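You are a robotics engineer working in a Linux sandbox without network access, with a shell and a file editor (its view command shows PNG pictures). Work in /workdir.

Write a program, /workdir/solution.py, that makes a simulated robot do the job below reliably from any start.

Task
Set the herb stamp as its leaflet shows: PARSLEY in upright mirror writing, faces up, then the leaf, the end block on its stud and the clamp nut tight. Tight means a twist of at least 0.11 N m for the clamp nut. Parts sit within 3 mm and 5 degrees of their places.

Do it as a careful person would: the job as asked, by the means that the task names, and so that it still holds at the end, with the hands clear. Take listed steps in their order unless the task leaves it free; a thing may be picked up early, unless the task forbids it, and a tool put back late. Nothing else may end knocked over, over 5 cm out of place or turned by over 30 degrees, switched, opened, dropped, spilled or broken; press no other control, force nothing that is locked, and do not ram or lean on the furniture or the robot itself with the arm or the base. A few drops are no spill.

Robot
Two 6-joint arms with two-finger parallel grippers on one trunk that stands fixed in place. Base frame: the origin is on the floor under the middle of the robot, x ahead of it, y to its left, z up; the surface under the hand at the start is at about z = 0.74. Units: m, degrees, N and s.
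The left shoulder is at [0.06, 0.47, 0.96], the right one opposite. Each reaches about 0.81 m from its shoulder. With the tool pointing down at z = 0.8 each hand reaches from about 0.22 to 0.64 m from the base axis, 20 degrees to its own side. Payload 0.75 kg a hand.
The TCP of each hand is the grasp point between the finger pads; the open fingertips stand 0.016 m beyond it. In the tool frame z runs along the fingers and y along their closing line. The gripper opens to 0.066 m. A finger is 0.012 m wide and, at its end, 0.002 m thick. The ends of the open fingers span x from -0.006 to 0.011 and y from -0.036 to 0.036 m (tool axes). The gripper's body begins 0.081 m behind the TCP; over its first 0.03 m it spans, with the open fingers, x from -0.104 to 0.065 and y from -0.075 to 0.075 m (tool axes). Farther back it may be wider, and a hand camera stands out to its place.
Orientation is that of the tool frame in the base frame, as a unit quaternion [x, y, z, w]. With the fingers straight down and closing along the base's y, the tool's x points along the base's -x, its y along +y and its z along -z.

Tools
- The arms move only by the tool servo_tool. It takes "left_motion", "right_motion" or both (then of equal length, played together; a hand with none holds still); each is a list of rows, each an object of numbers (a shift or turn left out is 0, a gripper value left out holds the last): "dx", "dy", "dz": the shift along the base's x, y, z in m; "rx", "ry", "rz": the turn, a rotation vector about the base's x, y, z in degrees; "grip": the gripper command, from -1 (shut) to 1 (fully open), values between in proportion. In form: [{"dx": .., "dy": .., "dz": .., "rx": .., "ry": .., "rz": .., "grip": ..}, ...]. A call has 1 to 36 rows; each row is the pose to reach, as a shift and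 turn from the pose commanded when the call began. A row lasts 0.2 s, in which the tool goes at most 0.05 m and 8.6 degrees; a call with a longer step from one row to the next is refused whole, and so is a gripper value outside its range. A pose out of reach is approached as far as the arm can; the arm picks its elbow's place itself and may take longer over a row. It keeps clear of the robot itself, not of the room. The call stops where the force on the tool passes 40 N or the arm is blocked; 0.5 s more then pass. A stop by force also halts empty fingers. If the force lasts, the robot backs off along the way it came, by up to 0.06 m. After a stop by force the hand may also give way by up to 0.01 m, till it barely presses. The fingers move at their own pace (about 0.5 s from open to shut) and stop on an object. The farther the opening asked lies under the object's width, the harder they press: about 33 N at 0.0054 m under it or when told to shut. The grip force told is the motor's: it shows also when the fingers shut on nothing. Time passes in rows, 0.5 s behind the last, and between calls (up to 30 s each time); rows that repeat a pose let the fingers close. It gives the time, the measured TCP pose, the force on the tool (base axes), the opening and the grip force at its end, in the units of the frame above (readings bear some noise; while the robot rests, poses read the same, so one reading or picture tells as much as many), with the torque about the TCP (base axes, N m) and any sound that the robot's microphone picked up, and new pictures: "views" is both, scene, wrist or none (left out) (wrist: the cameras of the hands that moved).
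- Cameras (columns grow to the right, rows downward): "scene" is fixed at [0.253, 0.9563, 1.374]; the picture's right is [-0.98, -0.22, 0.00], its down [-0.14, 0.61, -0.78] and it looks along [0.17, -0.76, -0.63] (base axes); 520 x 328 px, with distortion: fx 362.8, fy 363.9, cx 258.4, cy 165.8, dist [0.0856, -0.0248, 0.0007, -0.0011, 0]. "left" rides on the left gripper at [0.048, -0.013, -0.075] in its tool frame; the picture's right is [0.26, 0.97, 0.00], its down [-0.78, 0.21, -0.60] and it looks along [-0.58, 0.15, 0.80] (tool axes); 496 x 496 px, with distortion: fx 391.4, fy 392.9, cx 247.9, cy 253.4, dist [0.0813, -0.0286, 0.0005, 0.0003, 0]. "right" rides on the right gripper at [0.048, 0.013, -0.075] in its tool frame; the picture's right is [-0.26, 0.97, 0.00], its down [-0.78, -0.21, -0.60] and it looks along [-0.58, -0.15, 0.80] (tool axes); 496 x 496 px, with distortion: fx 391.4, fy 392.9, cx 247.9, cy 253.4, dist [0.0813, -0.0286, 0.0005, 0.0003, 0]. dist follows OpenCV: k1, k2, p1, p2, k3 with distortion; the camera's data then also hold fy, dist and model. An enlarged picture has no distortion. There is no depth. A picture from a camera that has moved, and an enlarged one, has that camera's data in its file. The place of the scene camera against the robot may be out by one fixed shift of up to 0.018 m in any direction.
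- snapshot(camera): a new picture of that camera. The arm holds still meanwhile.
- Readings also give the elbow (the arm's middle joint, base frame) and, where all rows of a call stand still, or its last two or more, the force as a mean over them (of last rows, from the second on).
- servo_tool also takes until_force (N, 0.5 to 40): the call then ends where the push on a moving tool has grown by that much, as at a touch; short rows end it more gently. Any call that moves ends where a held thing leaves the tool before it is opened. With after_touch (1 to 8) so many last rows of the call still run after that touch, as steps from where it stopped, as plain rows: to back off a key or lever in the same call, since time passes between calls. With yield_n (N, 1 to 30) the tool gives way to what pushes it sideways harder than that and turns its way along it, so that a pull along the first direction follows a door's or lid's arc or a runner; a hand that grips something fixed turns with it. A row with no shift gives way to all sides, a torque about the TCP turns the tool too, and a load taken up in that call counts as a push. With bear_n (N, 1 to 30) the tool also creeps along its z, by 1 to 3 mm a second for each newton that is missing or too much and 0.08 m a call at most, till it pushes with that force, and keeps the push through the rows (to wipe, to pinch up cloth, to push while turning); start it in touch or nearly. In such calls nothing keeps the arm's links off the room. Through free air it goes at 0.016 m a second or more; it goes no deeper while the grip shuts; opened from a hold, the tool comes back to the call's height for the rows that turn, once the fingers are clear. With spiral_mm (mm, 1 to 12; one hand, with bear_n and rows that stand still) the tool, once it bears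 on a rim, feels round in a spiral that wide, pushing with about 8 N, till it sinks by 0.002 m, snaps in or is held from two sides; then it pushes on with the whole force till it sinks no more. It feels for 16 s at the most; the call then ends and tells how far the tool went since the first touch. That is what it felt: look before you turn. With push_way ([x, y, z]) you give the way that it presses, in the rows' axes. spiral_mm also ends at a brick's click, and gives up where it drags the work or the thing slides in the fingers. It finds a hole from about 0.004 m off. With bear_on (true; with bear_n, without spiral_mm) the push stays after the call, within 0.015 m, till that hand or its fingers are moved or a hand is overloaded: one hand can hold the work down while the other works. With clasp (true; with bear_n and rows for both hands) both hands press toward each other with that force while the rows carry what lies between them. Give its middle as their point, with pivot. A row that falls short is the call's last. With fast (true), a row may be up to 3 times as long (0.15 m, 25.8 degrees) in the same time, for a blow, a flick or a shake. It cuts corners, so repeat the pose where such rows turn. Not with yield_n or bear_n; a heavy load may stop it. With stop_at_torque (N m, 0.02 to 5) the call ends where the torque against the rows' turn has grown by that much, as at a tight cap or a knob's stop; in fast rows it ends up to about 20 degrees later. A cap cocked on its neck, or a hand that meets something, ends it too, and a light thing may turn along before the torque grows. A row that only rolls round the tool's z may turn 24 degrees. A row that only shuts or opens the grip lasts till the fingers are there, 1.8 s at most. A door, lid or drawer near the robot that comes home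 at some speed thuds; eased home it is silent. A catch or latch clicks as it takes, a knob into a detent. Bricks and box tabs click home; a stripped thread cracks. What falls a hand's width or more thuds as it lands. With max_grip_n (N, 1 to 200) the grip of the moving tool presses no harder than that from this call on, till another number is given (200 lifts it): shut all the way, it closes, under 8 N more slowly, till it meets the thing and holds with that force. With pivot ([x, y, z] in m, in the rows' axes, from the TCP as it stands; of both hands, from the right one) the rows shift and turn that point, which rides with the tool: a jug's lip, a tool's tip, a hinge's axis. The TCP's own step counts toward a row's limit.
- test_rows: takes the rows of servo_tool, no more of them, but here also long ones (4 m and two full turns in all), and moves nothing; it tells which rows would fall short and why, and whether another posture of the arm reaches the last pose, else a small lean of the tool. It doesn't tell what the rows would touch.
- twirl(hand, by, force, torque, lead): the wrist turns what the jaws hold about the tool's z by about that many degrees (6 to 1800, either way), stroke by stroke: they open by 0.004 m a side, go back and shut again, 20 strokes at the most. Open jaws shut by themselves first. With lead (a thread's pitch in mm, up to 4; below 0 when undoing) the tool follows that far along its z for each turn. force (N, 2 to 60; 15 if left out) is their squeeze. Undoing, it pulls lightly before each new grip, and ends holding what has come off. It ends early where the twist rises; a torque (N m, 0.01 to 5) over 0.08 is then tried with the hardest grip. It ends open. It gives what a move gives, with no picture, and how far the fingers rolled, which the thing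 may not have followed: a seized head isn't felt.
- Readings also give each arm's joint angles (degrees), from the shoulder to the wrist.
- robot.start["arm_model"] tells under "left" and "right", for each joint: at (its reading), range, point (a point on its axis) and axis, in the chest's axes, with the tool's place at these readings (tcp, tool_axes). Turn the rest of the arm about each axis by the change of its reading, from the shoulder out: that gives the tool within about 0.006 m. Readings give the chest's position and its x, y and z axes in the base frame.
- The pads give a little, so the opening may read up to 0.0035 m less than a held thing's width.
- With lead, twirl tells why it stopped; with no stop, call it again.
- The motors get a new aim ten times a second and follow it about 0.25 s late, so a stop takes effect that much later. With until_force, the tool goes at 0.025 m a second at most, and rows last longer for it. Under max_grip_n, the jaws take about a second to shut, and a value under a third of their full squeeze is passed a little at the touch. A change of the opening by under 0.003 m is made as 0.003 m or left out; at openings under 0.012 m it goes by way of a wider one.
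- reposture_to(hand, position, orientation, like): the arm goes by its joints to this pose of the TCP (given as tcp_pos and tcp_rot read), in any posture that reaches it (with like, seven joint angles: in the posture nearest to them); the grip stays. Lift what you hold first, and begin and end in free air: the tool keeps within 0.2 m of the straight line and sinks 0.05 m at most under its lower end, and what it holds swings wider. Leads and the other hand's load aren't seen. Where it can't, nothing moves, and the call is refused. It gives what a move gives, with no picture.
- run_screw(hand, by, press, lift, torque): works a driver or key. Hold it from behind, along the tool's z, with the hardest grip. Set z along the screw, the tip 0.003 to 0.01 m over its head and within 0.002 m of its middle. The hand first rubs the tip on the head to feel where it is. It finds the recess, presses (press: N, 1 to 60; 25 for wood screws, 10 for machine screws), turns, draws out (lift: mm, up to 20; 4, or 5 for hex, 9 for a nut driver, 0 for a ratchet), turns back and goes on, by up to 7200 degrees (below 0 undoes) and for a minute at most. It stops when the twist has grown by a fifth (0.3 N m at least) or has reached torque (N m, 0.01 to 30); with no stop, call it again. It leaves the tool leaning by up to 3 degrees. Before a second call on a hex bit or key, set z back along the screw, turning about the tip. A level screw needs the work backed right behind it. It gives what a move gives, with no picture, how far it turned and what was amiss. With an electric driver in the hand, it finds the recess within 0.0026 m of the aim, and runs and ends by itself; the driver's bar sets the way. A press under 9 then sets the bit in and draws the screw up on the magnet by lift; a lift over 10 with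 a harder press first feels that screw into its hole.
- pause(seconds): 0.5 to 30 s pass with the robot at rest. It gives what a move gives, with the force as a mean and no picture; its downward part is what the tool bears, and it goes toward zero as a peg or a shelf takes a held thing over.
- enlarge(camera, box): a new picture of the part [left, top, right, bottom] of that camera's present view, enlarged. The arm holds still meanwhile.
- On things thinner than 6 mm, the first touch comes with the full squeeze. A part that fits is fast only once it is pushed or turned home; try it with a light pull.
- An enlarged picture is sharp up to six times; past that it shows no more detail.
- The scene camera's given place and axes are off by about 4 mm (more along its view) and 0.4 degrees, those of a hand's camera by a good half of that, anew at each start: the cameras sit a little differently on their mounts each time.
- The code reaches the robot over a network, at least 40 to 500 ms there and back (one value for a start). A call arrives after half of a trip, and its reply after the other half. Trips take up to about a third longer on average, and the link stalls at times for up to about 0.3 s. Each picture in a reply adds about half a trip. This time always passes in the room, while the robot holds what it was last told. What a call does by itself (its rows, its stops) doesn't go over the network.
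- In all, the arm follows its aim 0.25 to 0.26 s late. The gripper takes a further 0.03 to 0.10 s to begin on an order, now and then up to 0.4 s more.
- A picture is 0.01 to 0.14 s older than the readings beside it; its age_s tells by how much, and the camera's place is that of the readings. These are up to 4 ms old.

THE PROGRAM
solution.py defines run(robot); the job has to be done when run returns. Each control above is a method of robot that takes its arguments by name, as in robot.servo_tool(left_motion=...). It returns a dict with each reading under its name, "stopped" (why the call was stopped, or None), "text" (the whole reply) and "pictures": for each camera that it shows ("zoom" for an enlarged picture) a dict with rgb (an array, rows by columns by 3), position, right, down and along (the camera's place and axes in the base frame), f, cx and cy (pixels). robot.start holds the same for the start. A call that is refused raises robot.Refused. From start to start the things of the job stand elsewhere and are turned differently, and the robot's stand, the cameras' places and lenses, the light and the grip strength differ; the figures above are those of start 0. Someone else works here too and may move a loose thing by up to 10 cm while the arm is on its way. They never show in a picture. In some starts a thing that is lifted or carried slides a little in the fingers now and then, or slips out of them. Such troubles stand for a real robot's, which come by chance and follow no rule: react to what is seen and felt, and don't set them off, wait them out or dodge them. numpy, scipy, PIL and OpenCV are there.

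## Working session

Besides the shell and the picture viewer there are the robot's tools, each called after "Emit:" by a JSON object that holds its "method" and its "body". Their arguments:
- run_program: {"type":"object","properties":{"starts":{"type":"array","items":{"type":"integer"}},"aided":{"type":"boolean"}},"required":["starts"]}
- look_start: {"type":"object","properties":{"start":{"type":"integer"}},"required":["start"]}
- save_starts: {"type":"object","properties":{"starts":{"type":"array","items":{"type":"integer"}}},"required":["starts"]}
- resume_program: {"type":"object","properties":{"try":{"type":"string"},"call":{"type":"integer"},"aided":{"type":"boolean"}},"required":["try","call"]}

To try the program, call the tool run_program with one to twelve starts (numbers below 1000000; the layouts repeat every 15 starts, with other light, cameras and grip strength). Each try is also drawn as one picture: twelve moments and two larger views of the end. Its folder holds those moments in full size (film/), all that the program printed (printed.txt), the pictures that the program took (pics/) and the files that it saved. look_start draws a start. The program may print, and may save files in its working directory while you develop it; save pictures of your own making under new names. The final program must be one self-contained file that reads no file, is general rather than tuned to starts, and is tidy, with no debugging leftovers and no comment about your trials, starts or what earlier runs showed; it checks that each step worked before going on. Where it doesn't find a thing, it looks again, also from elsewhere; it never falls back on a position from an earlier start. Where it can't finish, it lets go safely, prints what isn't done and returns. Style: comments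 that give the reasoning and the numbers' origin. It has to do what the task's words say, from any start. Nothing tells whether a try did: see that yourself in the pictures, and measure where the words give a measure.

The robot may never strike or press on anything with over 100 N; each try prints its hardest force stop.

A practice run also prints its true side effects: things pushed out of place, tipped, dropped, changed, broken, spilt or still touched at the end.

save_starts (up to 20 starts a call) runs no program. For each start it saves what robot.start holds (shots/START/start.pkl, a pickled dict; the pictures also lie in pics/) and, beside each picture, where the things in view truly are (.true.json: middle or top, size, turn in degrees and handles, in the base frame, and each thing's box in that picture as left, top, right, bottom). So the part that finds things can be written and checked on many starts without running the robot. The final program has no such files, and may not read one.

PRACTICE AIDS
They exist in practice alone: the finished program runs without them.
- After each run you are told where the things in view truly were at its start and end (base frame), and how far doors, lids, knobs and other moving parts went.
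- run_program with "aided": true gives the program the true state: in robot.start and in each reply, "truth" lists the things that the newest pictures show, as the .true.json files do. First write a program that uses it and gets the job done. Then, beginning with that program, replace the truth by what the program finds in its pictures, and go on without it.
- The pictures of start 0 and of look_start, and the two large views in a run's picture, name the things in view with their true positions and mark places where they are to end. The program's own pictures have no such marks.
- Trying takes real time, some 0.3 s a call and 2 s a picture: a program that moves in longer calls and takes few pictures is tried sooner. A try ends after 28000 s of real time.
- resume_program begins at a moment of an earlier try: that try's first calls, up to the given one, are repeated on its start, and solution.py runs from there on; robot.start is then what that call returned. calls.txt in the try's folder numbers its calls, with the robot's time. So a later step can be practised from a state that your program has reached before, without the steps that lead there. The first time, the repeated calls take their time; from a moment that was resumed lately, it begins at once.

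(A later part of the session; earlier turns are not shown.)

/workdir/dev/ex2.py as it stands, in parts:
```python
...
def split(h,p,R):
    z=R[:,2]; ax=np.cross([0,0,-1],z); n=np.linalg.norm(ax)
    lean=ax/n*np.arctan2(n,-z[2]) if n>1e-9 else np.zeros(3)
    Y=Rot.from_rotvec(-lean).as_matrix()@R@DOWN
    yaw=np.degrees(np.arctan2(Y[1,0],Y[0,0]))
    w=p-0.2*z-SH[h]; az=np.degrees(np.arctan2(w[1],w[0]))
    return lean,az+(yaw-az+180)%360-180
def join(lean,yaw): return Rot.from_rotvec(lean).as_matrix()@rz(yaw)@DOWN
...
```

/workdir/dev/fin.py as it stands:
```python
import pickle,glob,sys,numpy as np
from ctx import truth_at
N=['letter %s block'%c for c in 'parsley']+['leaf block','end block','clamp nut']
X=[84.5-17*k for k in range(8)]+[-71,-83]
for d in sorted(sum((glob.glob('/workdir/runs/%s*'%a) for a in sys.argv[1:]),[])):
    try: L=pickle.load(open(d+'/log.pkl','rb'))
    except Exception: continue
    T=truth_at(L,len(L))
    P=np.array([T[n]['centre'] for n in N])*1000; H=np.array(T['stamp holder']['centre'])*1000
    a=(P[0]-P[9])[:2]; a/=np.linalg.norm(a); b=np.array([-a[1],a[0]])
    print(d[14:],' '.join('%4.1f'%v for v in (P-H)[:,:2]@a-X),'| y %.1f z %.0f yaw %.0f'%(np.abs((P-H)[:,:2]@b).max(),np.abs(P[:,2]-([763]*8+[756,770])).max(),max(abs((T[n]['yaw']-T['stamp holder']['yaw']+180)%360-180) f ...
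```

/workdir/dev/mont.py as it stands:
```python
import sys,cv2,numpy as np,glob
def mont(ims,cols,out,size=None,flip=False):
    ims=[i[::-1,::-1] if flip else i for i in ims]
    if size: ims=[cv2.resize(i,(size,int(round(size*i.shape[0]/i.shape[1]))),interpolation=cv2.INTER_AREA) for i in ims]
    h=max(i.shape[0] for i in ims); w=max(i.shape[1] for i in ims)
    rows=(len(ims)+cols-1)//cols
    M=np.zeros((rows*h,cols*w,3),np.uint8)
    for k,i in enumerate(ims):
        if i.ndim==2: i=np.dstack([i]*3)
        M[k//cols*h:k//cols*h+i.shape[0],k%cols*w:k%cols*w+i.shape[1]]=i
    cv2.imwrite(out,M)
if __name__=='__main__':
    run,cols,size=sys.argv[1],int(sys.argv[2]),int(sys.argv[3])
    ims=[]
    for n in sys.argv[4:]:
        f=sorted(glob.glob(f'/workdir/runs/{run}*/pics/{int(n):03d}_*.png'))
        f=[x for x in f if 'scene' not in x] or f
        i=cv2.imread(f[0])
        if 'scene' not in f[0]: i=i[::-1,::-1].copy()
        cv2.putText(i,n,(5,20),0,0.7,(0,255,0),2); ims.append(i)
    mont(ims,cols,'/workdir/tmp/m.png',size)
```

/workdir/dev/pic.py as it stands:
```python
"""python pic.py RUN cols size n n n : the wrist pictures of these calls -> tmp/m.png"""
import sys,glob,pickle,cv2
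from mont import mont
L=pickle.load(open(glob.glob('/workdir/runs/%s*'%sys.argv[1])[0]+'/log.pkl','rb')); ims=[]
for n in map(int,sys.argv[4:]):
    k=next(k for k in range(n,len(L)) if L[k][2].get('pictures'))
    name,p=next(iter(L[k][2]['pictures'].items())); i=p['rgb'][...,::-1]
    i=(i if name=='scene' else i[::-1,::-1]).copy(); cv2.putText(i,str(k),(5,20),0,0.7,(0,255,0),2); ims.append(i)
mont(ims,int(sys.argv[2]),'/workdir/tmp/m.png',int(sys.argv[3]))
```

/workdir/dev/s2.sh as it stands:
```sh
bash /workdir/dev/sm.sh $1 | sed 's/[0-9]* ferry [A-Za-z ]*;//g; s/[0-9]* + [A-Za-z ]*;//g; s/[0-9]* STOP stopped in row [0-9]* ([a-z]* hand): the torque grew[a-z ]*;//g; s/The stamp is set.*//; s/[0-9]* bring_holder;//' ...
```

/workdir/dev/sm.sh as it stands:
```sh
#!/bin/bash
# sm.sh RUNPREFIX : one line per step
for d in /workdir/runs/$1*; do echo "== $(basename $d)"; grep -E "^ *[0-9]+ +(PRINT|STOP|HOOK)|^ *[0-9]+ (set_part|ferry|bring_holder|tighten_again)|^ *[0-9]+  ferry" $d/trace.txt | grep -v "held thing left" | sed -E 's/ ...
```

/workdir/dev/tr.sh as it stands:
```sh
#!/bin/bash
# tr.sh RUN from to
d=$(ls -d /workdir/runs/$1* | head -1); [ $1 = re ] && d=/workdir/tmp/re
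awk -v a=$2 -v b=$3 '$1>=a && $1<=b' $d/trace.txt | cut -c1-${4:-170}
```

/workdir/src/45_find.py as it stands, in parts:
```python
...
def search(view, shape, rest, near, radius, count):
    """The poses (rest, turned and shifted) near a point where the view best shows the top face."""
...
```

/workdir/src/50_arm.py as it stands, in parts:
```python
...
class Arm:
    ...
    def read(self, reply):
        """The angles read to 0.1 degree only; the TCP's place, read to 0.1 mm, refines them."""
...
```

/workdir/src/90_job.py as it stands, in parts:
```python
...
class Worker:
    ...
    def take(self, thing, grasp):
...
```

Emit:
{"method": "run_program", "body": {"starts": [332,333,334,336,338,339,341,342,343,344,346], "aided": true}}

```text
start 332: the program ran to its end; ended at 1728 s after 597 calls; force stops 0; side effects: none; picture: runs/064_start332/film.png
truly, at the start (base frame, m): stamp holder middle [0.396, -0.064, 0.758], turned -164.0 degrees; letter e block middle [0.427, 0.174, 0.755], turned -78.0 degrees; letter s block middle [0.493, 0.341, 0.755], turned -112.0 degrees; letter a block middle [0.602, -0.142, 0.762], turned -51.0 degrees; letter p block middle [0.403, 0.253, 0.755], turned -110.0 degrees; leaf block middle [0.543, -0.06, 0.755], turned 155.0 degrees; letter y block middle [0.441, -0.168, 0.755], turned 87.0 degrees; letter r block middle [0.646, 0.08, 0.755], turned 172.0 degrees; letter l block middle [0.69, 0.17, 0.755], turned 34.0 degrees; end block middle [0.332, 0.039, 0.748], turned 90.0 degrees; clamp nut middle [0.49, -0.297, 0.746], turned -120.0 degrees; letter f block middle [0.487, 0.213, 0.763], turned -90.0 degrees; letter t block middle [0.539, 0.129, 0.763], turned -90.0 degrees; letter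 board middle [0.539, 0.15, 0.746], turned -90.0 degrees; letter b block middle [0.591, 0.171, 0.763], turned -90.0 degrees; letter v block middle [0.591, 0.087, 0.763], turned -90.0 degrees
truly, at the end (base frame, m): stamp holder middle [0.382, -0.102, 0.758], turned 170.0 degrees; letter e block middle [0.382, -0.102, 0.763], turned 170.0 degrees; letter s block middle [0.349, -0.096, 0.763], turned 170.0 degrees; letter a block middle [0.315, -0.09, 0.763], turned 170.0 degrees; letter p block middle [0.299, -0.087, 0.763], turned 170.0 degrees; leaf block middle [0.417, -0.108, 0.763], turned 170.0 degrees; letter y block middle [0.399, -0.105, 0.763], turned 170.0 degrees; letter r block middle [0.332, -0.093, 0.763], turned 170.0 degrees; letter l block middle [0.365, -0.099, 0.763], turned 170.0 degrees; end block middle [0.451, -0.114, 0.756], turned 169.0 degrees; clamp nut middle [0.463, -0.116, 0.77], turned 35.0 degrees; bridge bar middle [0.439, -0.555, 0.746], turned -87.0 degrees; ribbon die middle [0.449, -0.71, 0.747], turned -90.0 degrees; clover die middle [0.459, -0.79, 0.747], turned -90.0 degrees; piston middle [0.541, -0.755, 0.753], turned -90.0 degrees; square die middle [0.464, -0.87, 0.747], turned -90.0 degrees
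The stamp is set, and the clamp nut took a twist of 0.17 N m.
calls 598 sim 1728 real 1139 cpu 283

start 333: the program ran to its end; ended at 1086 s after 441 calls; force stops 0; side effects: none; picture: runs/064_start333/film.png
truly, at the start (base frame, m): stamp holder middle [0.373, -0.034, 0.758], turned 15.0 degrees; letter e block middle [0.77, 0.401, 0.755], turned 93.0 degrees; letter s block middle [0.582, 0.122, 0.755], turned 75.0 degrees; letter a block middle [0.657, 0.107, 0.755], turned 134.0 degrees; letter p block middle [0.564, 0.057, 0.755], turned 13.0 degrees; leaf block middle [0.429, 0.321, 0.755], turned -29.0 degrees; letter y block middle [0.354, 0.199, 0.755], turned 16.0 degrees; letter r block middle [0.706, 0.337, 0.755], turned -153.0 degrees; letter l block middle [0.378, 0.324, 0.755], turned -140.0 degrees; end block middle [0.399, 0.106, 0.748], turned -77.0 degrees; clamp nut middle [0.564, 0.174, 0.746], turned -60.0 degrees; letter f block middle [0.537, 0.363, 0.763], turned -90.0 degrees; letter t block middle [0.589, 0.279, 0.763], turned -90.0 degrees; letter board middle [0.589, 0.3, 0.746], turned -90.0 degrees; letter b block middle [0.641, 0.321, 0.763], turned -90.0 degrees; letter v block middle [0.641, 0.237, 0.763], turned -90.0 degrees
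truly, at the end (base frame, m): stamp holder middle [0.379, 0.059, 0.758], turned 27.0 degrees; letter e block middle [0.379, 0.059, 0.763], turned 27.0 degrees; letter s block middle [0.409, 0.074, 0.763], turned 27.0 degrees; letter a block middle [0.439, 0.09, 0.763], turned 27.0 degrees; letter p block middle [0.455, 0.097, 0.763], turned 27.0 degrees; leaf block middle [0.348, 0.043, 0.763], turned 27.0 degrees; letter y block middle [0.363, 0.051, 0.763], turned 27.0 degrees; letter r block middle [0.424, 0.082, 0.763], turned 27.0 degrees; letter l block middle [0.394, 0.067, 0.763], turned 27.0 degrees; end block middle [0.316, 0.027, 0.756], turned 27.0 degrees; clamp nut middle [0.305, 0.022, 0.77], turned 133.0 degrees; ribbon die middle [0.499, -0.56, 0.747], turned -90.0 degrees; clover die middle [0.509, -0.64, 0.747], turned -90.0 degrees; square die middle [0.514, -0.72, 0.747], turned -90.0 degrees; bridge bar middle [0.489, -0.405, 0.746], turned -87.0 degrees; piston middle [0.591, -0.605, 0.753], turned -90.0 degrees
The stamp is set, and the clamp nut took a twist of 0.24 N m.
calls 442 sim 1086 real 779 cpu 117

start 334: the program ran to its end; ended at 1204 s after 458 calls; force stops 0; side effects: none; picture: runs/064_start334/film.png
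truly, at the start (base frame, m): stamp holder middle [0.421, -0.127, 0.758], turned 54.0 degrees; letter e block middle [0.48, 0.019, 0.755], turned -106.0 degrees; letter s block middle [0.54, -0.019, 0.755], turned 97.0 degrees; letter a block middle [0.403, 0.25, 0.755], turned 26.0 degrees; letter p block middle [0.382, 0.14, 0.755], turned 60.0 degrees; leaf block middle [0.585, -0.03, 0.755], turned -172.0 degrees; letter y block middle [0.443, 0.31, 0.755], turned -89.0 degrees; letter r block middle [0.741, 0.211, 0.755], turned 173.0 degrees; letter l block middle [0.595, -0.114, 0.755], turned 108.0 degrees; end block middle [0.551, -0.184, 0.748], turned 88.0 degrees; clamp nut middle [0.461, -0.301, 0.746], turned -90.0 degrees; letter f block middle [0.487, 0.213, 0.763], turned -90.0 degrees; letter t block middle [0.539, 0.129, 0.763], turned -90.0 degrees; letter board middle [0.539, 0.15, 0.746], turned -90.0 degrees; thumb nut middle [0.444, -0.42, 0.747], turned -90.0 degrees; thumb nut middle [0.514, -0.41, 0.747], turned -90.0 degrees
truly, at the end (base frame, m): stamp holder middle [0.388, -0.16, 0.758], turned 64.0 degrees; letter e block middle [0.388, -0.16, 0.763], turned 65.0 degrees; letter s block middle [0.403, -0.13, 0.763], turned 65.0 degrees; letter a block middle [0.418, -0.099, 0.763], turned 65.0 degrees; letter p block middle [0.425, -0.083, 0.763], turned 65.0 degrees; letter y block middle [0.381, -0.175, 0.763], turned 65.0 degrees; letter r block middle [0.41, -0.114, 0.763], turned 65.0 degrees; letter l block middle [0.396, -0.145, 0.763], turned 65.0 degrees; end block middle [0.357, -0.224, 0.756], turned 64.0 degrees; clamp nut middle [0.352, -0.234, 0.77], turned -41.0 degrees; bridge bar middle [0.439, -0.555, 0.746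], turned -87.0 degrees; ribbon die middle [0.449, -0.71, 0.747], turned -90.0 degrees; thumb nut middle [0.444, -0.42, 0.747], turned -90.0 degrees; clover die middle [0.459, -0.79, 0.747], turned -90.0 degrees; piston middle [0.541, -0.755, 0.753], turned -90.0 degrees; thumb nut middle [0.514, -0.41, 0.747], turned -90.0 degrees
The stamp is set, and the clamp nut took a twist of 0.27 N m.
calls 459 sim 1204 real 802 cpu 117

start 336: the program ran to its end; ended at 1090 s after 429 calls; force stops 0; side effects: none; picture: runs/064_start336/film.png
truly, at the start (base frame, m): stamp holder middle [0.358, -0.041, 0.758], turned 176.0 degrees; letter e block middle [0.651, 0.271, 0.755], turned -145.0 degrees; letter s block middle [0.495, 0.067, 0.755], turned 135.0 degrees; letter a block middle [0.348, 0.146, 0.755], turned 154.0 degrees; letter p block middle [0.442, 0.151, 0.755], turned 99.0 degrees; leaf block middle [0.486, 0.461, 0.755], turned 50.0 degrees; letter y block middle [0.299, 0.232, 0.755], turned 22.0 degrees; letter r block middle [0.402, 0.059, 0.755], turned -55.0 degrees; letter l block middle [0.342, 0.079, 0.755], turned -132.0 degrees; end block middle [0.536, -0.023, 0.748], turned 13.0 degrees; clamp nut middle [0.559, 0.047, 0.746], turned -42.0 degrees; letter f block middle [0.487, 0.363, 0.763], turned -90.0 degrees; letter t block middle [0.539, 0.279, 0.763], turned -90.0 degrees; letter board middle [0.539, 0.3, 0.746], turned -90.0 degrees; letter b block middle [0.591, 0.321, 0.763], turned -90.0 degrees; letter v block middle [0.591, 0.237, 0.763], turned -90.0 degrees
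truly, at the end (base frame, m): stamp holder middle [0.372, 0.036, 0.758], turned -147.0 degrees; letter e block middle [0.372, 0.036, 0.763], turned -148.0 degrees; letter s block middle [0.344, 0.018, 0.763], turned -148.0 degrees; letter a block middle [0.315, 0.0, 0.763], turned -148.0 degrees; letter p block middle [0.301, -0.01, 0.763], turned -148.0 degrees; leaf block middle [0.401, 0.055, 0.763], turned -148.0 degrees; letter y block middle [0.387, 0.046, 0.763], turned -148.0 degrees; letter r block middle [0.329, 0.009, 0.763], turned -148.0 degrees; letter l block middle [0.358, 0.027, 0.763], turned -148.0 degrees; end block middle [0.432, 0.074, 0.756], turned -148.0 degrees; clamp nut middle [0.442, 0.081, 0.77], turned 143.0 degrees; ribbon die middle [0.449, -0.56, 0.747], turned -90.0 degrees; clover die middle [0.459, -0.64, 0.747], turned -90.0 degrees; square die middle [0.464, -0.72, 0.747], turned -90.0 degrees; bridge bar middle [0.439, -0.405, 0.746], turned -87.0 degrees; piston middle [0.541, -0.605, 0.753], turned -90.0 degrees
The stamp is set, and the clamp nut took a twist of 0.23 N m.
calls 430 sim 1089 real 767 cpu 108

start 338: the program ran to its end; ended at 1006 s after 370 calls; force stops 0; side effects: none; picture: runs/064_start338/film.png
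truly, at the start (base frame, m): stamp holder middle [0.327, -0.011, 0.758], turned 83.0 degrees; letter e block middle [0.471, 0.503, 0.755], turned 5.0 degrees; letter s block middle [0.47, 0.116, 0.755], turned -27.0 degrees; letter a block middle [0.532, 0.475, 0.755], turned -34.0 degrees; letter p block middle [0.56, 0.181, 0.755], turned -139.0 degrees; leaf block middle [0.712, 0.416, 0.755], turned 39.0 degrees; letter y block middle [0.506, 0.198, 0.755], turned 45.0 degrees; letter r block middle [0.309, 0.264, 0.755], turned -154.0 degrees; letter l block middle [0.38, 0.167, 0.755], turned 44.0 degrees; end block middle [0.495, -0.078, 0.748], turned -115.0 degrees; clamp nut middle [0.437, 0.023, 0.746], turned -15.0 degrees; letter t block middle [0.539, 0.329, 0.763], turned -90.0 degrees; thumb nut middle [0.444, -0.22, 0.747], turned -90.0 degrees; letter f block middle [0.487, 0.413, 0.763], turned -90.0 degrees; letter board middle [0.539, 0.35, 0.746], turned -90.0 degrees; letter v block middle [0.591, 0.287, 0.763], turned -90.0 degrees
truly, at the end (base frame, m): stamp holder middle [0.307, 0.049, 0.758], turned 70.0 degrees; letter e block middle [0.307, 0.049, 0.763], turned 70.0 degrees; letter s block middle [0.318, 0.081, 0.763], turned 70.0 degrees; letter a block middle [0.33, 0.113, 0.763], turned 70.0 degrees; letter p block middle [0.335, 0.129, 0.763], turned 70.0 degrees; leaf block middle [0.295, 0.016, 0.763], turned 70.0 degrees; letter y block middle [0.301, 0.033, 0.763], turned 70.0 degrees; letter r block middle [0.324, 0.097, 0.763], turned 70.0 degrees; letter l block middle [0.312, 0.065, 0.763], turned 70.0 degrees; end block middle [0.283, -0.017, 0.756], turned 70.0 degrees; clamp nut middle [0.279, -0.029, 0.77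], turned -110.0 degrees; clover die middle [0.459, -0.59, 0.747], turned -90.0 degrees; ribbon die middle [0.449, -0.51, 0.747], turned -90.0 degrees; square die middle [0.464, -0.67, 0.747], turned -90.0 degrees; piston middle [0.541, -0.555, 0.753], turned -90.0 degrees; bridge bar middle [0.439, -0.355, 0.746], turned -87.0 degrees
The stamp is set, and the clamp nut took a twist of 0.25 N m.
calls 371 sim 1005 real 709 cpu 97

start 339: the program ran to its end; ended at 1192 s after 477 calls; force stops 0; side effects: none; picture: runs/064_start339/film.png
truly, at the start (base frame, m): stamp holder middle [0.379, -0.039, 0.758], turned 149.0 degrees; letter e block middle [0.616, 0.005, 0.755], turned -88.0 degrees; letter s block middle [0.541, 0.328, 0.755], turned 13.0 degrees; letter a block middle [0.656, 0.106, 0.755], turned 19.0 degrees; letter p block middle [0.687, 0.226, 0.755], turned -81.0 degrees; leaf block middle [0.532, -0.178, 0.755], turned 130.0 degrees; letter y block middle [0.682, 0.293, 0.755], turned -134.0 degrees; letter r block middle [0.349, 0.059, 0.755], turned -47.0 degrees; letter l block middle [0.297, 0.11, 0.755], turned -109.0 degrees; end block middle [0.538, -0.073, 0.748], turned -168.0 degrees; clamp nut middle [0.499, -0.29, 0.746], turned 117.0 degrees; letter f block middle [0.487, 0.213, 0.763], turned -90.0 degrees; letter t block middle [0.539, 0.129, 0.763], turned -90.0 degrees; letter board middle [0.539, 0.15, 0.746], turned -90.0 degrees; letter b block middle [0.591, 0.171, 0.763], turned -90.0 degrees; letter v block middle [0.591, 0.087, 0.763], turned -90.0 degrees
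truly, at the end (base frame, m): stamp holder middle [0.378, -0.042, 0.758], turned 147.0 degrees; letter e block middle [0.378, -0.043, 0.763], turned 147.0 degrees; letter s block middle [0.35, -0.024, 0.763], turned 147.0 degrees; leaf block middle [0.407, -0.062, 0.763], turned 146.0 degrees; letter y block middle [0.393, -0.052, 0.763], turned 147.0 degrees; letter r block middle [0.336, -0.014, 0.763], turned 147.0 degrees; letter l block middle [0.364, -0.033, 0.763], turned 147.0 degrees; end block middle [0.438, -0.081, 0.756], turned 146.0 degrees; clamp nut middle [0.447, -0.088, 0.77], turned -111.0 degrees; bridge bar middle [0.439, -0.555, 0.746], turned -87.0 degrees; ribbon die middle [0.449, -0.71, 0.747], turned -90.0 degrees; thumb nut middle [0.444, -0.42, 0.747], turned -90.0 degrees; clover die middle [0.459, -0.79, 0.747], turned -90.0 degrees; thumb nut middle [0.514, -0.41, 0.747], turned -90.0 degrees; piston middle [0.541, -0.755, 0.753], turned -90.0 degrees; square die middle [0.464, -0.87, 0.747], turned -90.0 degrees
The stamp is set, and the clamp nut took a twist of 0.25 N m.
calls 478 sim 1192 real 799 cpu 117

start 341: the program ran to its end; ended at 1103 s after 442 calls; force stops 0; side effects: none; picture: runs/064_start341/film.png
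truly, at the start (base frame, m): stamp holder middle [0.517, 0.083, 0.758], turned 9.0 degrees; letter e block middle [0.465, 0.446, 0.755], turned 178.0 degrees; letter s block middle [0.367, 0.085, 0.755], turned -170.0 degrees; letter a block middle [0.768, 0.329, 0.755], turned -155.0 degrees; letter p block middle [0.37, 0.192, 0.755], turned -2.0 degrees; leaf block middle [0.405, 0.243, 0.755], turned 146.0 degrees; letter y block middle [0.638, 0.161, 0.755], turned 153.0 degrees; letter r block middle [0.685, 0.176, 0.755], turned 121.0 degrees; letter l block middle [0.452, 0.328, 0.755], turned 66.0 degrees; end block middle [0.432, -0.015, 0.748], turned 52.0 degrees; clamp nut middle [0.608, -0.042, 0.746], turned -44.0 degrees; letter f block middle [0.537, 0.363, 0.763], turned -90.0 degrees; letter t block middle [0.589, 0.279, 0.763], turned -90.0 degrees; letter board middle [0.589, 0.3, 0.746], turned -90.0 degrees; letter b block middle [0.641, 0.321, 0.763], turned -90.0 degrees; letter v block middle [0.641, 0.237, 0.763], turned -90.0 degrees
truly, at the end (base frame, m): stamp holder middle [0.459, 0.107, 0.758], turned 44.0 degrees; letter e block middle [0.459, 0.106, 0.763], turned 43.0 degrees; letter s block middle [0.483, 0.13, 0.763], turned 43.0 degrees; letter a block middle [0.508, 0.153, 0.763], turned 43.0 degrees; letter p block middle [0.52, 0.165, 0.763], turned 43.0 degrees; leaf block middle [0.433, 0.083, 0.763], turned 44.0 degrees; letter y block middle [0.446, 0.094, 0.763], turned 43.0 degrees; letter r block middle [0.496, 0.141, 0.763], turned 43.0 degrees; letter l block middle [0.471, 0.118, 0.763], turned 43.0 degrees; end block middle [0.408, 0.058, 0.756], turned 43.0 degrees; clamp nut middle [0.399, 0.049, 0.77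], turned -33.0 degrees; ribbon die middle [0.499, -0.56, 0.747], turned -90.0 degrees; clover die middle [0.509, -0.64, 0.747], turned -90.0 degrees; square die middle [0.514, -0.72, 0.747], turned -90.0 degrees; piston middle [0.591, -0.605, 0.753], turned -90.0 degrees; letter f block middle [0.537, 0.363, 0.763], turned -90.0 degrees
The stamp is set, and the clamp nut took a twist of 0.25 N m.
calls 443 sim 1103 real 775 cpu 112

start 342: the program ran to its end; ended at 1275 s after 505 calls; force stops 0; side effects: none; picture: runs/064_start342/film.png
truly, at the start (base frame, m): stamp holder middle [0.545, -0.031, 0.758], turned -92.0 degrees; letter e block middle [0.662, 0.234, 0.755], turned 157.0 degrees; letter s block middle [0.454, 0.025, 0.755], turned 63.0 degrees; letter a block middle [0.455, -0.022, 0.755], turned -20.0 degrees; letter p block middle [0.341, 0.15, 0.755], turned -166.0 degrees; leaf block middle [0.323, 0.034, 0.755], turned 169.0 degrees; letter y block middle [0.606, 0.086, 0.755], turned 65.0 degrees; letter r block middle [0.509, 0.433, 0.755], turned -37.0 degrees; letter l block middle [0.546, 0.135, 0.755], turned -133.0 degrees; end block middle [0.325, -0.056, 0.748], turned 37.0 degrees; clamp nut middle [0.485, 0.109, 0.746], turned -81.0 degrees; letter f block middle [0.487, 0.313, 0.763], turned -90.0 degrees; letter t block middle [0.539, 0.229, 0.763], turned -90.0 degrees; letter board middle [0.539, 0.25, 0.746], turned -90.0 degrees; thumb nut middle [0.444, -0.32, 0.747], turned -90.0 degrees; letter v block middle [0.591, 0.187, 0.763], turned -90.0 degrees
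truly, at the end (base frame, m): stamp holder middle [0.462, -0.194, 0.758], turned -80.0 degrees; letter e block middle [0.462, -0.193, 0.763], turned -80.0 degrees; letter s block middle [0.468, -0.227, 0.763], turned -80.0 degrees; letter p block middle [0.477, -0.277, 0.763], turned -80.0 degrees; leaf block middle [0.456, -0.16, 0.763], turned -80.0 degrees; letter y block middle [0.459, -0.176, 0.763], turned -80.0 degrees; letter r block middle [0.472, -0.244, 0.763], turned -80.0 degrees; letter l block middle [0.465, -0.21, 0.763], turned -80.0 degrees; end block middle [0.449, -0.125, 0.756], turned -80.0 degrees; clamp nut middle [0.447, -0.112, 0.77], turned -172.0 degrees; ribbon die middle [0.449, -0.61, 0.747], turned -90.0 degrees; clover die middle [0.459, -0.69, 0.747], turned -90.0 degrees; bridge bar middle [0.439, -0.455, 0.746], turned -87.0 degrees; square die middle [0.464, -0.77, 0.747], turned -90.0 degrees; piston middle [0.541, -0.655, 0.753], turned -90.0 degrees; thumb nut middle [0.444, -0.32, 0.747], turned -90.0 degrees
The stamp is set, and the clamp nut took a twist of 0.23 N m.
calls 506 sim 1275 real 807 cpu 116

start 343: the program ran to its end; ended at 1101 s after 431 calls; force stops 0; side effects: none; picture: runs/064_start343/film.png
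truly, at the start (base frame, m): stamp holder middle [0.496, -0.101, 0.758], turned -26.0 degrees; letter e block middle [0.784, 0.43, 0.755], turned -92.0 degrees; letter s block middle [0.553, 0.041, 0.755], turned -45.0 degrees; letter a block middle [0.784, 0.367, 0.755], turned 99.0 degrees; letter p block middle [0.65, 0.107, 0.755], turned 170.0 degrees; leaf block middle [0.461, 0.216, 0.755], turned 66.0 degrees; letter y block middle [0.508, 0.238, 0.755], turned -39.0 degrees; letter r block middle [0.656, 0.429, 0.755], turned -40.0 degrees; letter l block middle [0.453, 0.283, 0.755], turned 162.0 degrees; end block middle [0.604, 0.162, 0.748], turned 34.0 degrees; clamp nut middle [0.492, 0.109, 0.746], turned -133.0 degrees; letter f block middle [0.587, 0.363, 0.763], turned -90.0 degrees; letter t block middle [0.639, 0.279, 0.763], turned -90.0 degrees; letter board middle [0.639, 0.3, 0.746], turned -90.0 degrees; letter v block middle [0.691, 0.237, 0.763], turned -90.0 degrees; letter b block middle [0.691, 0.321, 0.763], turned -90.0 degrees
truly, at the end (base frame, m): stamp holder middle [0.364, 0.023, 0.758], turned 31.0 degrees; letter e block middle [0.363, 0.023, 0.763], turned 31.0 degrees; letter s block middle [0.392, 0.04, 0.763], turned 31.0 degrees; letter a block middle [0.422, 0.058, 0.763], turned 31.0 degrees; letter p block middle [0.436, 0.067, 0.763], turned 31.0 degrees; leaf block middle [0.334, 0.005, 0.763], turned 31.0 degrees; letter y block middle [0.349, 0.014, 0.763], turned 31.0 degrees; letter r block middle [0.407, 0.049, 0.763], turned 31.0 degrees; letter l block middle [0.378, 0.032, 0.763], turned 31.0 degrees; end block middle [0.303, -0.013, 0.756], turned 31.0 degrees; clamp nut middle [0.293, -0.019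, 0.77], turned 109.0 degrees; ribbon die middle [0.549, -0.56, 0.747], turned -90.0 degrees; clover die middle [0.559, -0.64, 0.747], turned -90.0 degrees; square die middle [0.564, -0.72, 0.747], turned -90.0 degrees; piston middle [0.641, -0.605, 0.753], turned -90.0 degrees
The stamp is set, and the clamp nut took a twist of 0.22 N m.
calls 432 sim 1100 real 760 cpu 106

start 344: the program ran to its end; ended at 1146 s after 439 calls; force stops 0; side effects: none; picture: runs/064_start344/film.png
truly, at the start (base frame, m): stamp holder middle [0.385, 0.156, 0.758], turned 12.0 degrees; letter e block middle [0.388, 0.281, 0.755], turned -21.0 degrees; letter s block middle [0.356, 0.364, 0.755], turned -32.0 degrees; letter a block middle [0.67, 0.465, 0.755], turned 136.0 degrees; letter p block middle [0.632, 0.219, 0.755], turned 3.0 degrees; leaf block middle [0.402, 0.0, 0.755], turned -46.0 degrees; letter y block middle [0.598, 0.116, 0.755], turned -146.0 degrees; letter r block middle [0.295, 0.294, 0.755], turned -87.0 degrees; letter l block middle [0.558, 0.041, 0.755], turned 83.0 degrees; end block middle [0.464, 0.036, 0.748], turned 72.0 degrees; clamp nut middle [0.437, -0.075, 0.746], turned 36.0 degrees; square die middle [0.464, -0.67, 0.747], turned -90.0 degrees; clover die middle [0.459, -0.59, 0.747], turned -90.0 degrees; ribbon die middle [0.449, -0.51, 0.747], turned -90.0 degrees; letter f block middle [0.487, 0.413, 0.763], turned -90.0 degrees; piston middle [0.541, -0.555, 0.753], turned -90.0 degrees
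truly, at the end (base frame, m): stamp holder middle [0.385, 0.157, 0.758], turned 11.0 degrees; letter e block middle [0.384, 0.157, 0.763], turned 11.0 degrees; letter s block middle [0.418, 0.164, 0.763], turned 11.0 degrees; letter a block middle [0.451, 0.17, 0.763], turned 11.0 degrees; letter p block middle [0.468, 0.174, 0.763], turned 11.0 degrees; leaf block middle [0.351, 0.15, 0.763], turned 11.0 degrees; letter y block middle [0.368, 0.153, 0.763], turned 11.0 degrees; letter r block middle [0.434, 0.167, 0.763], turned 11.0 degrees; letter l block middle [0.401, 0.16, 0.763], turned 11.0 degrees; end block middle [0.315, 0.143, 0.756], turned 11.0 degrees; clamp nut middle [0.304, 0.141, 0.77], turned 35.0 degrees; clover die middle [0.459, -0.59, 0.747], turned -90.0 degrees; ribbon die middle [0.449, -0.51, 0.747], turned -90.0 degrees; square die middle [0.464, -0.67, 0.747], turned -90.0 degrees; letter f block middle [0.487, 0.413, 0.763], turned -90.0 degrees; piston middle [0.541, -0.555, 0.753], turned -90.0 degrees
The stamp is set, and the clamp nut took a twist of 0.23 N m.
calls 440 sim 1146 real 759 cpu 107

start 346: the program ran to its end; ended at 1050 s after 442 calls; force stops 0; side effects: none; picture: runs/064_start346/film.png
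truly, at the start (base frame, m): stamp holder middle [0.491, 0.045, 0.758], turned 6.0 degrees; letter e block middle [0.579, 0.122, 0.755], turned -44.0 degrees; letter s block middle [0.414, 0.149, 0.755], turned -45.0 degrees; letter a block middle [0.346, 0.181, 0.755], turned 143.0 degrees; letter p block middle [0.403, 0.108, 0.755], turned 11.0 degrees; leaf block middle [0.528, 0.117, 0.755], turned -3.0 degrees; letter y block middle [0.662, 0.36, 0.755], turned 97.0 degrees; letter r block middle [0.416, 0.255, 0.755], turned 37.0 degrees; letter l block middle [0.481, -0.085, 0.755], turned 95.0 degrees; end block middle [0.429, -0.041, 0.748], turned -166.0 degrees; clamp nut middle [0.466, -0.145, 0.746], turned 164.0 degrees; letter f block middle [0.487, 0.313, 0.763], turned -90.0 degrees; letter t block middle [0.539, 0.229, 0.763], turned -90.0 degrees; letter board middle [0.539, 0.25, 0.746], turned -90.0 degrees; letter v block middle [0.591, 0.187, 0.763], turned -90.0 degrees; letter b block middle [0.591, 0.271, 0.763], turned -90.0 degrees
truly, at the end (base frame, m): stamp holder middle [0.389, 0.052, 0.758], turned 29.0 degrees; letter e block middle [0.388, 0.051, 0.763], turned 29.0 degrees; letter s block middle [0.418, 0.068, 0.763], turned 29.0 degrees; letter a block middle [0.448, 0.084, 0.763], turned 29.0 degrees; letter p block middle [0.462, 0.093, 0.763], turned 29.0 degrees; leaf block middle [0.358, 0.035, 0.763], turned 29.0 degrees; letter y block middle [0.373, 0.043, 0.763], turned 29.0 degrees; letter r block middle [0.433, 0.076, 0.763], turned 29.0 degrees; letter l block middle [0.403, 0.059, 0.763], turned 29.0 degrees; end block middle [0.327, 0.017, 0.756], turned 29.0 degrees; clamp nut middle [0.316, 0.012,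 0.77], turned -160.0 degrees; ribbon die middle [0.449, -0.61, 0.747], turned -90.0 degrees; clover die middle [0.459, -0.69, 0.747], turned -90.0 degrees; square die middle [0.464, -0.77, 0.747], turned -90.0 degrees; piston middle [0.541, -0.655, 0.753], turned -90.0 degrees; extruder barrel middle [0.629, -0.62, 0.78], turned -90.0 degrees
The stamp is set, and the clamp nut took a twist of 0.23 N m.
calls 443 sim 1050 real 761 cpu 115
```

```bash
cd /workdir; bash dev/s2.sh 064; grep -n "Looking\|found \|Trouble" runs/064_start332/trace.txt | cut -c1-170
```

```text
064_start332	 138 !R is not where it was;140 ? R;378 !E is not where it was;378 ? E;593 
064_start333	 66 !holder lies otherwise than it seemed to;66 bring_holder;438 
064_start334	 455 
064_start336	 425 
064_start338	 367 
064_start339	 46 !P is not where it was;46 ? P;255 !a pose is out of reach;473 
064_start341	 439 
064_start342	 54 bring_holder;190 !S is not where it was;190 ? S;502 
064_start343	 428 
064_start344	 256 !leaf lies otherwise than it seemed to;421 tighten_again;436 
064_start346	 55 !P is not where it was;55 ? P;439 
064_start332 -0.2  0.6  0.3  0.0  0.8  0.5  0.2 -1.0  1.0  0.8 | y 0.3 z 0 yaw 1
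064_start333  0.5  0.0  0.0  0.0  0.5  0.5 -0.4 -0.4  0.3  0.3 | y 0.9 z 0 yaw 0
064_start334  0.9  0.5  0.5  0.0  0.5  0.5  0.9 -1.3 -0.1  0.7 | y 0.7 z 0 yaw 1
064_start336  0.1 -0.1  0.3 -0.2  0.1  0.5 -0.5 -0.2 -0.0 -0.2 | y 0.7 z 0 yaw 1
064_start338  0.3  0.5  0.4  0.3  0.3  0.5  0.4 -0.6  0.8  0.1 | y 0.6 z 0 yaw 0
064_start339  0.1  0.5 -0.0 -0.2  0.1 -0.0 -0.5 -0.7 -0.6  0.1 | y 0.8 z 0 yaw 1
064_start341 -0.3 -0.3 -0.3 -0.3 -0.2 -0.2 -0.9 -0.9  0.3 -0.4 | y 1.1 z 0 yaw 1
064_start342 -0.2 -0.4  0.5  0.0 -0.2 -0.5 -0.7 -0.0  0.8 -0.4 | y 0.9 z 0 yaw 0
064_start343 -0.1  0.2 -0.3 -0.7  0.1 -0.4  0.0 -0.5  0.2  0.5 | y 0.6 z 0 yaw 0
064_start344  0.2 -0.2 -0.5  0.2 -0.2 -0.5  0.0 -0.2 -0.4  0.4 | y 0.6 z 0 yaw 0
064_start346 -0.8 -0.4 -0.4 -0.4 -0.9 -0.9 -0.9 -0.9 -0.2 -0.2 | y 0.7 z 0 yaw 0
208: 138 PRINT Trouble: the R is not where it was
213: 140   PRINT Looking for the R
290: 240  found R [647.9 83.7 740.4|0.0 0.0 172.2] true [646  80 755] y172 t0
533: 378 PRINT Trouble: the E is not where it was
536: 378   PRINT Looking for the E
541: 383  found E [367.5 237.7 737.6|0.0 -0.0 -78.5] true [368 234 755] y-80 t0
```

```bash
cd /workdir && bash dev/tr.sh 064_start332 133 150 170; bash dev/tr.sh 064_start332 150 242 150 | grep -v " move \|renewed"; bash dev/tr.sh 064_start332 242 250 170;  echo; bash dev/tr.sh 064_start339 248 262 170 | grep -v "sits\|track [A-Z] "; cd dev; python pic.py 064_start332 3 460 138 143 145 147 149 151
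```

```text
 133    move r [260.0 -600.0 980.0|y-0.0 l0.0] off [ 0.1 -0.1  0.8] F [-1.4 -0.3 -0.3] w65.9
 135    move l [604.8 94.8 807.2|y-16.5 l45.0] off [-0.   0.4  1.4] F [-0.2 -0.1  0.1] w42.9
 136    track R sup 0.67 seen 1.00 d [1.2 -0.8 3.0|0.4 1.0 0.6] -> [647.5 82.8 741.4|0.4 1.0 173.1]
 136    seen R [647.3  82.9 756.3] y173.1 true [646  80 755] y172 t0
 137    move l [640.8 84.8 771.2|y-15.9 l45.0] off [ 0.9 -0.7  1.1] F [ 1.2 -0.3 -0.3] w42.9
 138    track R sup 0.48 seen 1.00 d [1.7 -0.5 0.7|0.4 0.4 -1.3] -> [645.6 83.6 742.1|0.4 0.4 171.8]
 138 PRINT Trouble: the R is not where it was
 138 recover
 139   grip 56.90 w57.0 f0 [641.1 84.5 772.0|y-15.5 l44.8]
 140   move l [603.8 95.1 811.0|y-15.5 l44.8] off [ 1.3 -0.9  0.7] F [ 2.1 -2.4 -1.2] w57.0
 140  seek R
 140   PRINT Looking for the R
 140   look_round R [647.3  82.9 756.3] 200 0.68
 140    look_over [647.3  82.9 756.3] 130 955.00
 142      move l [484.4 225.1 955.0|y-55.0 l20.0] off [-0.2  0.5  0.9] F [-3.1  2.1 -0.8] w65.9
 143    look_over [647.3  82.9 756.3] 200 980.00
 145      move l [260.0 600.0 980.0|y-0.0 l0.0] off [ 1.2 -1.1  1.8] F [ 0.6 -0.6  0. ] w65.9
 147      move r [435.4 -154.9 980.0|y65.0 l20.0] off [-0.6  1.2  0.3] F [3.1 2.3 1.3] w65.9
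 150      move r [260.0 -600.0 980.0|y-0.0 l0.0] off [ 0.8 -0.   0.2] F [ 0.5 -0.3 -1. ] w65.9
 155    survey 955.00 610.00 0.68
 155     look_over [520.  90. 740.] 610.00 955.00
 192     track holder sup 0.87 seen 0.94 d [-0.5 0.0 -0.9|4.0 1.5 0.8] -> [382.3 -96.9 739.5|4.0 1.5 172.2]
 192     track holder sup 0.86 seen 0.94 d [2.2 0.3 -0.7|4.0 1.5 0.2] -> [382.3 -96.9 739.5|4.0 1.5 172.2]
 192     track holder sup 0.83 seen 0.66 d [-0.2 -2.8 -1.4|-0.4 1.1 -1.0] -> [381.7 -94.9 740.2|-0.4 1.1 171.4]
 192     track holder sup 0.83 seen 0.66 d [0.8 -2.5 -0.4|-0.4 1.2 -1.0] -> [381.7 -94.7 740.0|-0.4 1.2 171.3]
 192     find_fallen R (15) 610.00 0.68
 192      look_round R [646.9  84.3 756.8] 40 0.68
 192       look_over [646.9  84.3 756.8] 130 955.00
 194       look_over [646.9  84.3 756.8] 200 980.00
 206      look_round R [ 611.  -136.1  750.6] 40 0.68
 206       look_over [ 611.  -136.1  750.6] 130 955.00
 213       look_over [ 611.  -136.1  750.6] 200 980.00
 222      look_round R [ 629.4 -212.   754.2] 40 0.68
 222       look_over [ 629.4 -212.   754.2] 130 955.00
 229       look_over [ 629.4 -212.   754.2] 200 980.00
 235    holder [382.1 -96.3 747.5] y172 up1.0 true [383 -98 758] y172 t0
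 235    P [298.4 -84.7 762.3] y172 up1.0 true [299 -86 763] y172 t0
 235    A [315.3 -87.  762.3] y172 up1.0 true [317 -88 763] y172 t0
 235    R None  true [646  80 755] y172 t0
 235    S [492.2 346.2 752.3] y-111 up1.0 true [493 341 755] y-112 t0
 235    L [689.9 175.  757.8] y33 up1.0 true [690 170 755] y34 t0
 235    E [425.4 177.5 757.8] y-78 up1.0 true [427 174 755] y-78 t0
 235    Y [ 441.1 -165.   754.2] y88 up1.0 true [ 441 -168  755] y87 t0
 235    leaf [544.7 -58.9 754.4] y157 up1.0 true [543 -60 755] y155 t0
 235    end block [333.1  39.9 747.4] y90 up1.0 true [332  39 748] y90 t0
 235    clamp nut [ 489.2 -296.1  745.3] y-0 up1.0 true [ 490 -297  746] y-120 t0
 235   look_round R [647.3  82.9 756.3] 200 0.55
 235    look_over [647.3  82.9 756.3] 130 955.00
 240  found R [647.9 83.7 740.4|0.0 0.0 172.2] true [646  80 755] y172 t0
 240 inspect
 242   move l [260.0 600.0 980.0|y-0.0 l0.0] off [ 1.2 -0.   1.7] F [1.2 0.6 0.5] w65.9
 245   move r [436.6 -103.8 844.5|y172.1 l0.0] off [-0.5  0.5 -0.1] F [-0.5 -1.  -0.8] w65.9
 246   track holder sup 0.96 seen 0.81 d [0.1 -0.4 1.3|0.5 0.4 -0.0] -> [382.1 -95.9 740.7|0.5 0.4 172.1]
 246   seen holder [382.  -95.8 748.7] y172.1 true [383 -98 758] y172 t0
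 246   track P sup 0.84 seen 0.39 d [-0.8 0.1 -0.0|-0.1 0.1 -0.1] -> [299.1 -84.4 748.7|-0.1 0.1 172.0]
 246   sits P True
 246   track A sup 0.78 seen 0.96 d [-1.7 -0.6 -0.4|-0.4 -0.2 0.9] -> [316.9 -86.1 748.4|-0.4 -0.2 173.0]
 246   sits A True
 246 ferry R
 246  take R grasp(left w22 lean40 skew-9 along0 cost253)
 249    move r [260.0 -600.0 980.0|y-0.0 l0.0] off [-0.2  0.1  1.4] F [ 0.2  0.4 -0.4] w65.9

 248    move r [366.7 -34.4 779.6|y148.2 l1.6] off [0.2 0.2 0.1] F [-0.2 -1.4  0.3] w20.9
 249    grip 40.00 w39.9 f0 [367.0 -34.2 779.8|y148.2 l1.6]
 250    move r [365.4 -34.3 834.8|y148.2 l1.6] off [-0.1 -1.3 -0.7] F [-0.9 -1.5 -0.2] w39.9
 250 inspect
 251   move r [428.7 -72.2 846.7|y148.6 l0.0] off [-0.9 -1.   0.1] F [-1.  -2.  -0.8] w65.9
 252   track holder sup 0.97 seen 0.70 d [0.1 0.7 0.3|0.6 0.9 -0.1] -> [381.4 -44.0 741.9|0.6 0.9 148.5]
 252   seen holder [381.3 -43.9 749.9] y148.5 true [379 -39 758] y149 t0
 252 ferry E
 252  take E grasp(right w17 lean54 skew30 along0 cost385)
 254    move r [577.3 -23.7 797.5|y30.1 l54.0] off [-0.1 -1.6 -1.1] F [ 0.3 -0.4 -2.2] w44.0
 255    seen E [618.   -2.2 758.2] y-86.5 true [616   5 755] y-88 t0
 255 PRINT Trouble: a pose is out of reach
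 255 recover
 255 inspect
 257   move r [428.2 -72.6 846.9|y148.5 l0.0] off [ 0.4  0.6 -0.6] F [1.4 1.4 0.5] w65.9
 258   track holder sup 0.97 seen 0.70 d [-0.4 0.0 0.0|0.6 0.9 0.0] -> [381.7 -44.1 742.0|0.6 0.9 148.5]
 258   seen holder [381.6 -43.9 750. ] y148.5 true [379 -39 758] y149 t0
 258 ferry E
 258  take E grasp(right w17 lean55 skew18 along0 cost418)
 260    move r [568.7 -21.6 803.5|y21.5 l55.0] off [ 1.  -0.6 -0.9] F [-1.6 -0.4 -0.5] w40.9
 261    seen E [619.7  -1.3 756.7] y-87.9 true [616   5 755] y-88 t0
 262    move r [612.3 -4.0 770.5|y20.1 l55.0] off [ 0.2 -0.4  0.5] F [ 0.4  1.4 -0.7] w40.9
```

View /workdir/tmp/m.png

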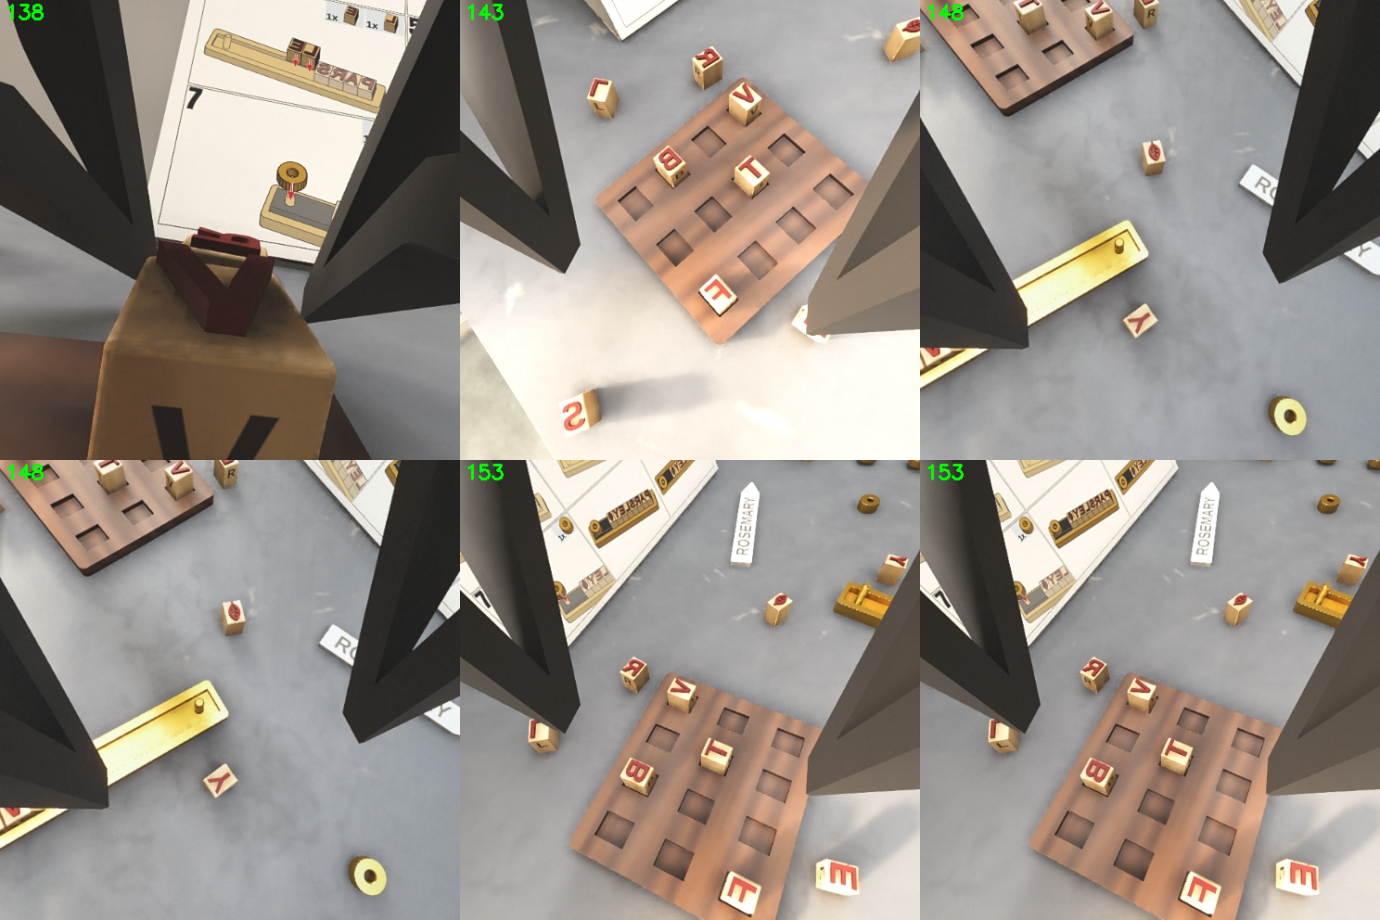

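```bash
cd /workdir && grep -n "def strain" -B2 -A48 src/80_plan.py; cd dev; cat > hs.py <<'E'
"""share of a thing hidden by neighbours at the second look in take(), from truth, against the support"""
from ctx import *
import re
for d in sorted(sum((glob.glob('/workdir/runs/%s*'%a) for a in sys.argv[1:]),[])):
    if not os.path.exists(d+'/trace.txt'): continue
    lines=open(d+'/trace.txt').read().split('\n'); out=[]
    for i,l in enumerate(lines):
        m=re.match(r' *(\d+) +take (.*) grasp\((\w+) w\d+ lean(-?\d+)',l)
        if not m or m[2]=='holder': continue
        tr=[x for x in lines[i+1:i+14] if re.match(r' *\d+ +track %s '%m[2],x)]
        if len(tr)>1:
            s=[float(re.search(r'sup ([\d.]+)',x)[1]) for x in tr[:2]]
            if s[1]<0.64: out.append('%s@%s l%s %.2f>%.2f'%(m[2],tr[1].split()[0],m[4],*s))
    if out: say(d[14:],'; '.join(out))
E
python hs.py 058 060 061 062 064
```

```text
114-                for cells, above in ((1, 3), (6, 9))]
115-
116:    def strain(self, hand, poses, opening, heights):
117-        """The cost of tight joints and of a gripper close to things; infinite if impossible."""
118-        spare = hand.spare(poses[0])
119-        if spare < 1.5 or (spare := min(hand.spare(T) for T in poses)) < 1.5:
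120-            return np.inf
121-        # The camera's line of sight has to be as free as the fingers' way.
122-        slim = np.vstack([*on_both_fingers(FINGER, opening), np.linspace(hand.mount[:3, 3], PAD, 14)])
123-        body, fingers = (np.vstack([apply(T, part) for T in poses])
124-                         for part in (np.vstack([BODY, CAMERA + hand.mount[1, 3] * EY]), slim))
125-        as_read = hand.forward(hand.backward(poses[0]) - hand.offsets) @ inverse(poses[0])
126-        whole = apply(as_read, np.vstack([body, body - 50 * poses[0][:3, 2], fingers]))
127-        if body[:, 2].min() < TABLE + 8 or (whole[:, ::2] < STAND + 5).all(1).any():
128-            return np.inf
129-        # The camera guides the fingers, but the body goes blind, so it needs the wider margin.
130-        grazed, hit, near = (np.maximum(sample(built, Floor.grid.cells(points)) - points[:, 2], 0) for points, built in
131-                             ((fingers, heights[0]), (body, heights[0]), (body, heights[1])))
132-        failures = sum(np.linalg.norm(T[:3, 3] - poses[0][:3, 3]) < 15 and
133-                       angle_between(T[:3, :3] @ (1, 0, 1), poses[0][:3, :3] @ (1, 0, 1)) < 12 for T in self.failed)
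134-        return (8 * max(12 - spare, 0) + 40 * max(6 - spare, 0) + 15 * grazed.max() + 0.3 * grazed.sum()
135-                + 100 * hit.max() + 15 * near.max() + 100 * failures ** 3)
136-
137-    def grasps(self, thing, hands, faces, skews=(0,), leans=(0,), alongs=(0,), shorts=(0,), heights=None):
138-        """The possible grasps, cheapest first. faces are pairs of the camera's yaw and the width."""
139-        heights, found = heights or self.obstacles(thing), []
140-        hands = [hand for hand in hands if flat_distance(hand.shoulder, thing.middle) < 770 + max(alongs)]
141-        ground = self.bench.holder.box()[:, 2].max() if self.bench.at_holder(thing, -6) else -np.inf
142-        for choices in itertools.product(hands, faces, skews, leans, alongs, shorts):
143-            grasp = Grasp(thing, ground, *choices)
144-            T = grasp.pose(thing)
145-            grasp.cost += self.strain(grasp.hand, [T, backed(T, 20), backed(T, 50), shift(z=LIFT) @ T],
146-                                      grasp.opening, heights)
147-            found.append(grasp)
148-        return sorted((grasp for grasp in found if grasp.cost < np.inf), key=lambda grasp: grasp.cost)
149-
150-    @staticmethod
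151-    def faces(thing, axes):
152-        """The yaws at which the fingers close along one of these axes of the thing, and its widths
153-        there. Where the axis slopes, they meet two edges."""
154-        if thing.shape is NUT:
155-            return [(yaw, 2 * NUT.radius) for yaw in range(0, 360, 15)]
156-        lines = [unit(thing.pose[:2, k]) for k in axes if abs(thing.pose[2, k]) < 0.87]
157-        return [(heading(line) + side, np.ptp(thing.box()[:, :2] @ line)) for line in lines for side in (-90, 90)]
158-
159-    def setting_grasp(self, thing, hand, heights=None):
160-        """The grasp in which a part can be set: straight down, the camera toward the P's end.
161-        None if it is better to shift the part first."""
162-        if not thing.plumb or thing.model is BARE_BLOCK:
163-            return None
164-        faces = self.faces(thing, [1])[:None if thing.shape is NUT else 1]
058_start287 R@137 l50 0.58>0.27
058_start291 end block@298 l30 0.80>0.62
060_start306 L@187 l0 0.58>0.51
060_start309 R@152 l10 0.76>0.60; end block@469 l0 0.54>0.59
060_start310 end block@389 l0 0.69>0.61
061_start317 R@250 l40 0.72>0.62
061_start321 end block@295 l30 0.73>0.60
061_start324 R@161 l10 0.70>0.57; end block@371 l20 0.68>0.59; end block@384 l0 0.50>0.53
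064_start332 R@138 l45 0.67>0.48
```

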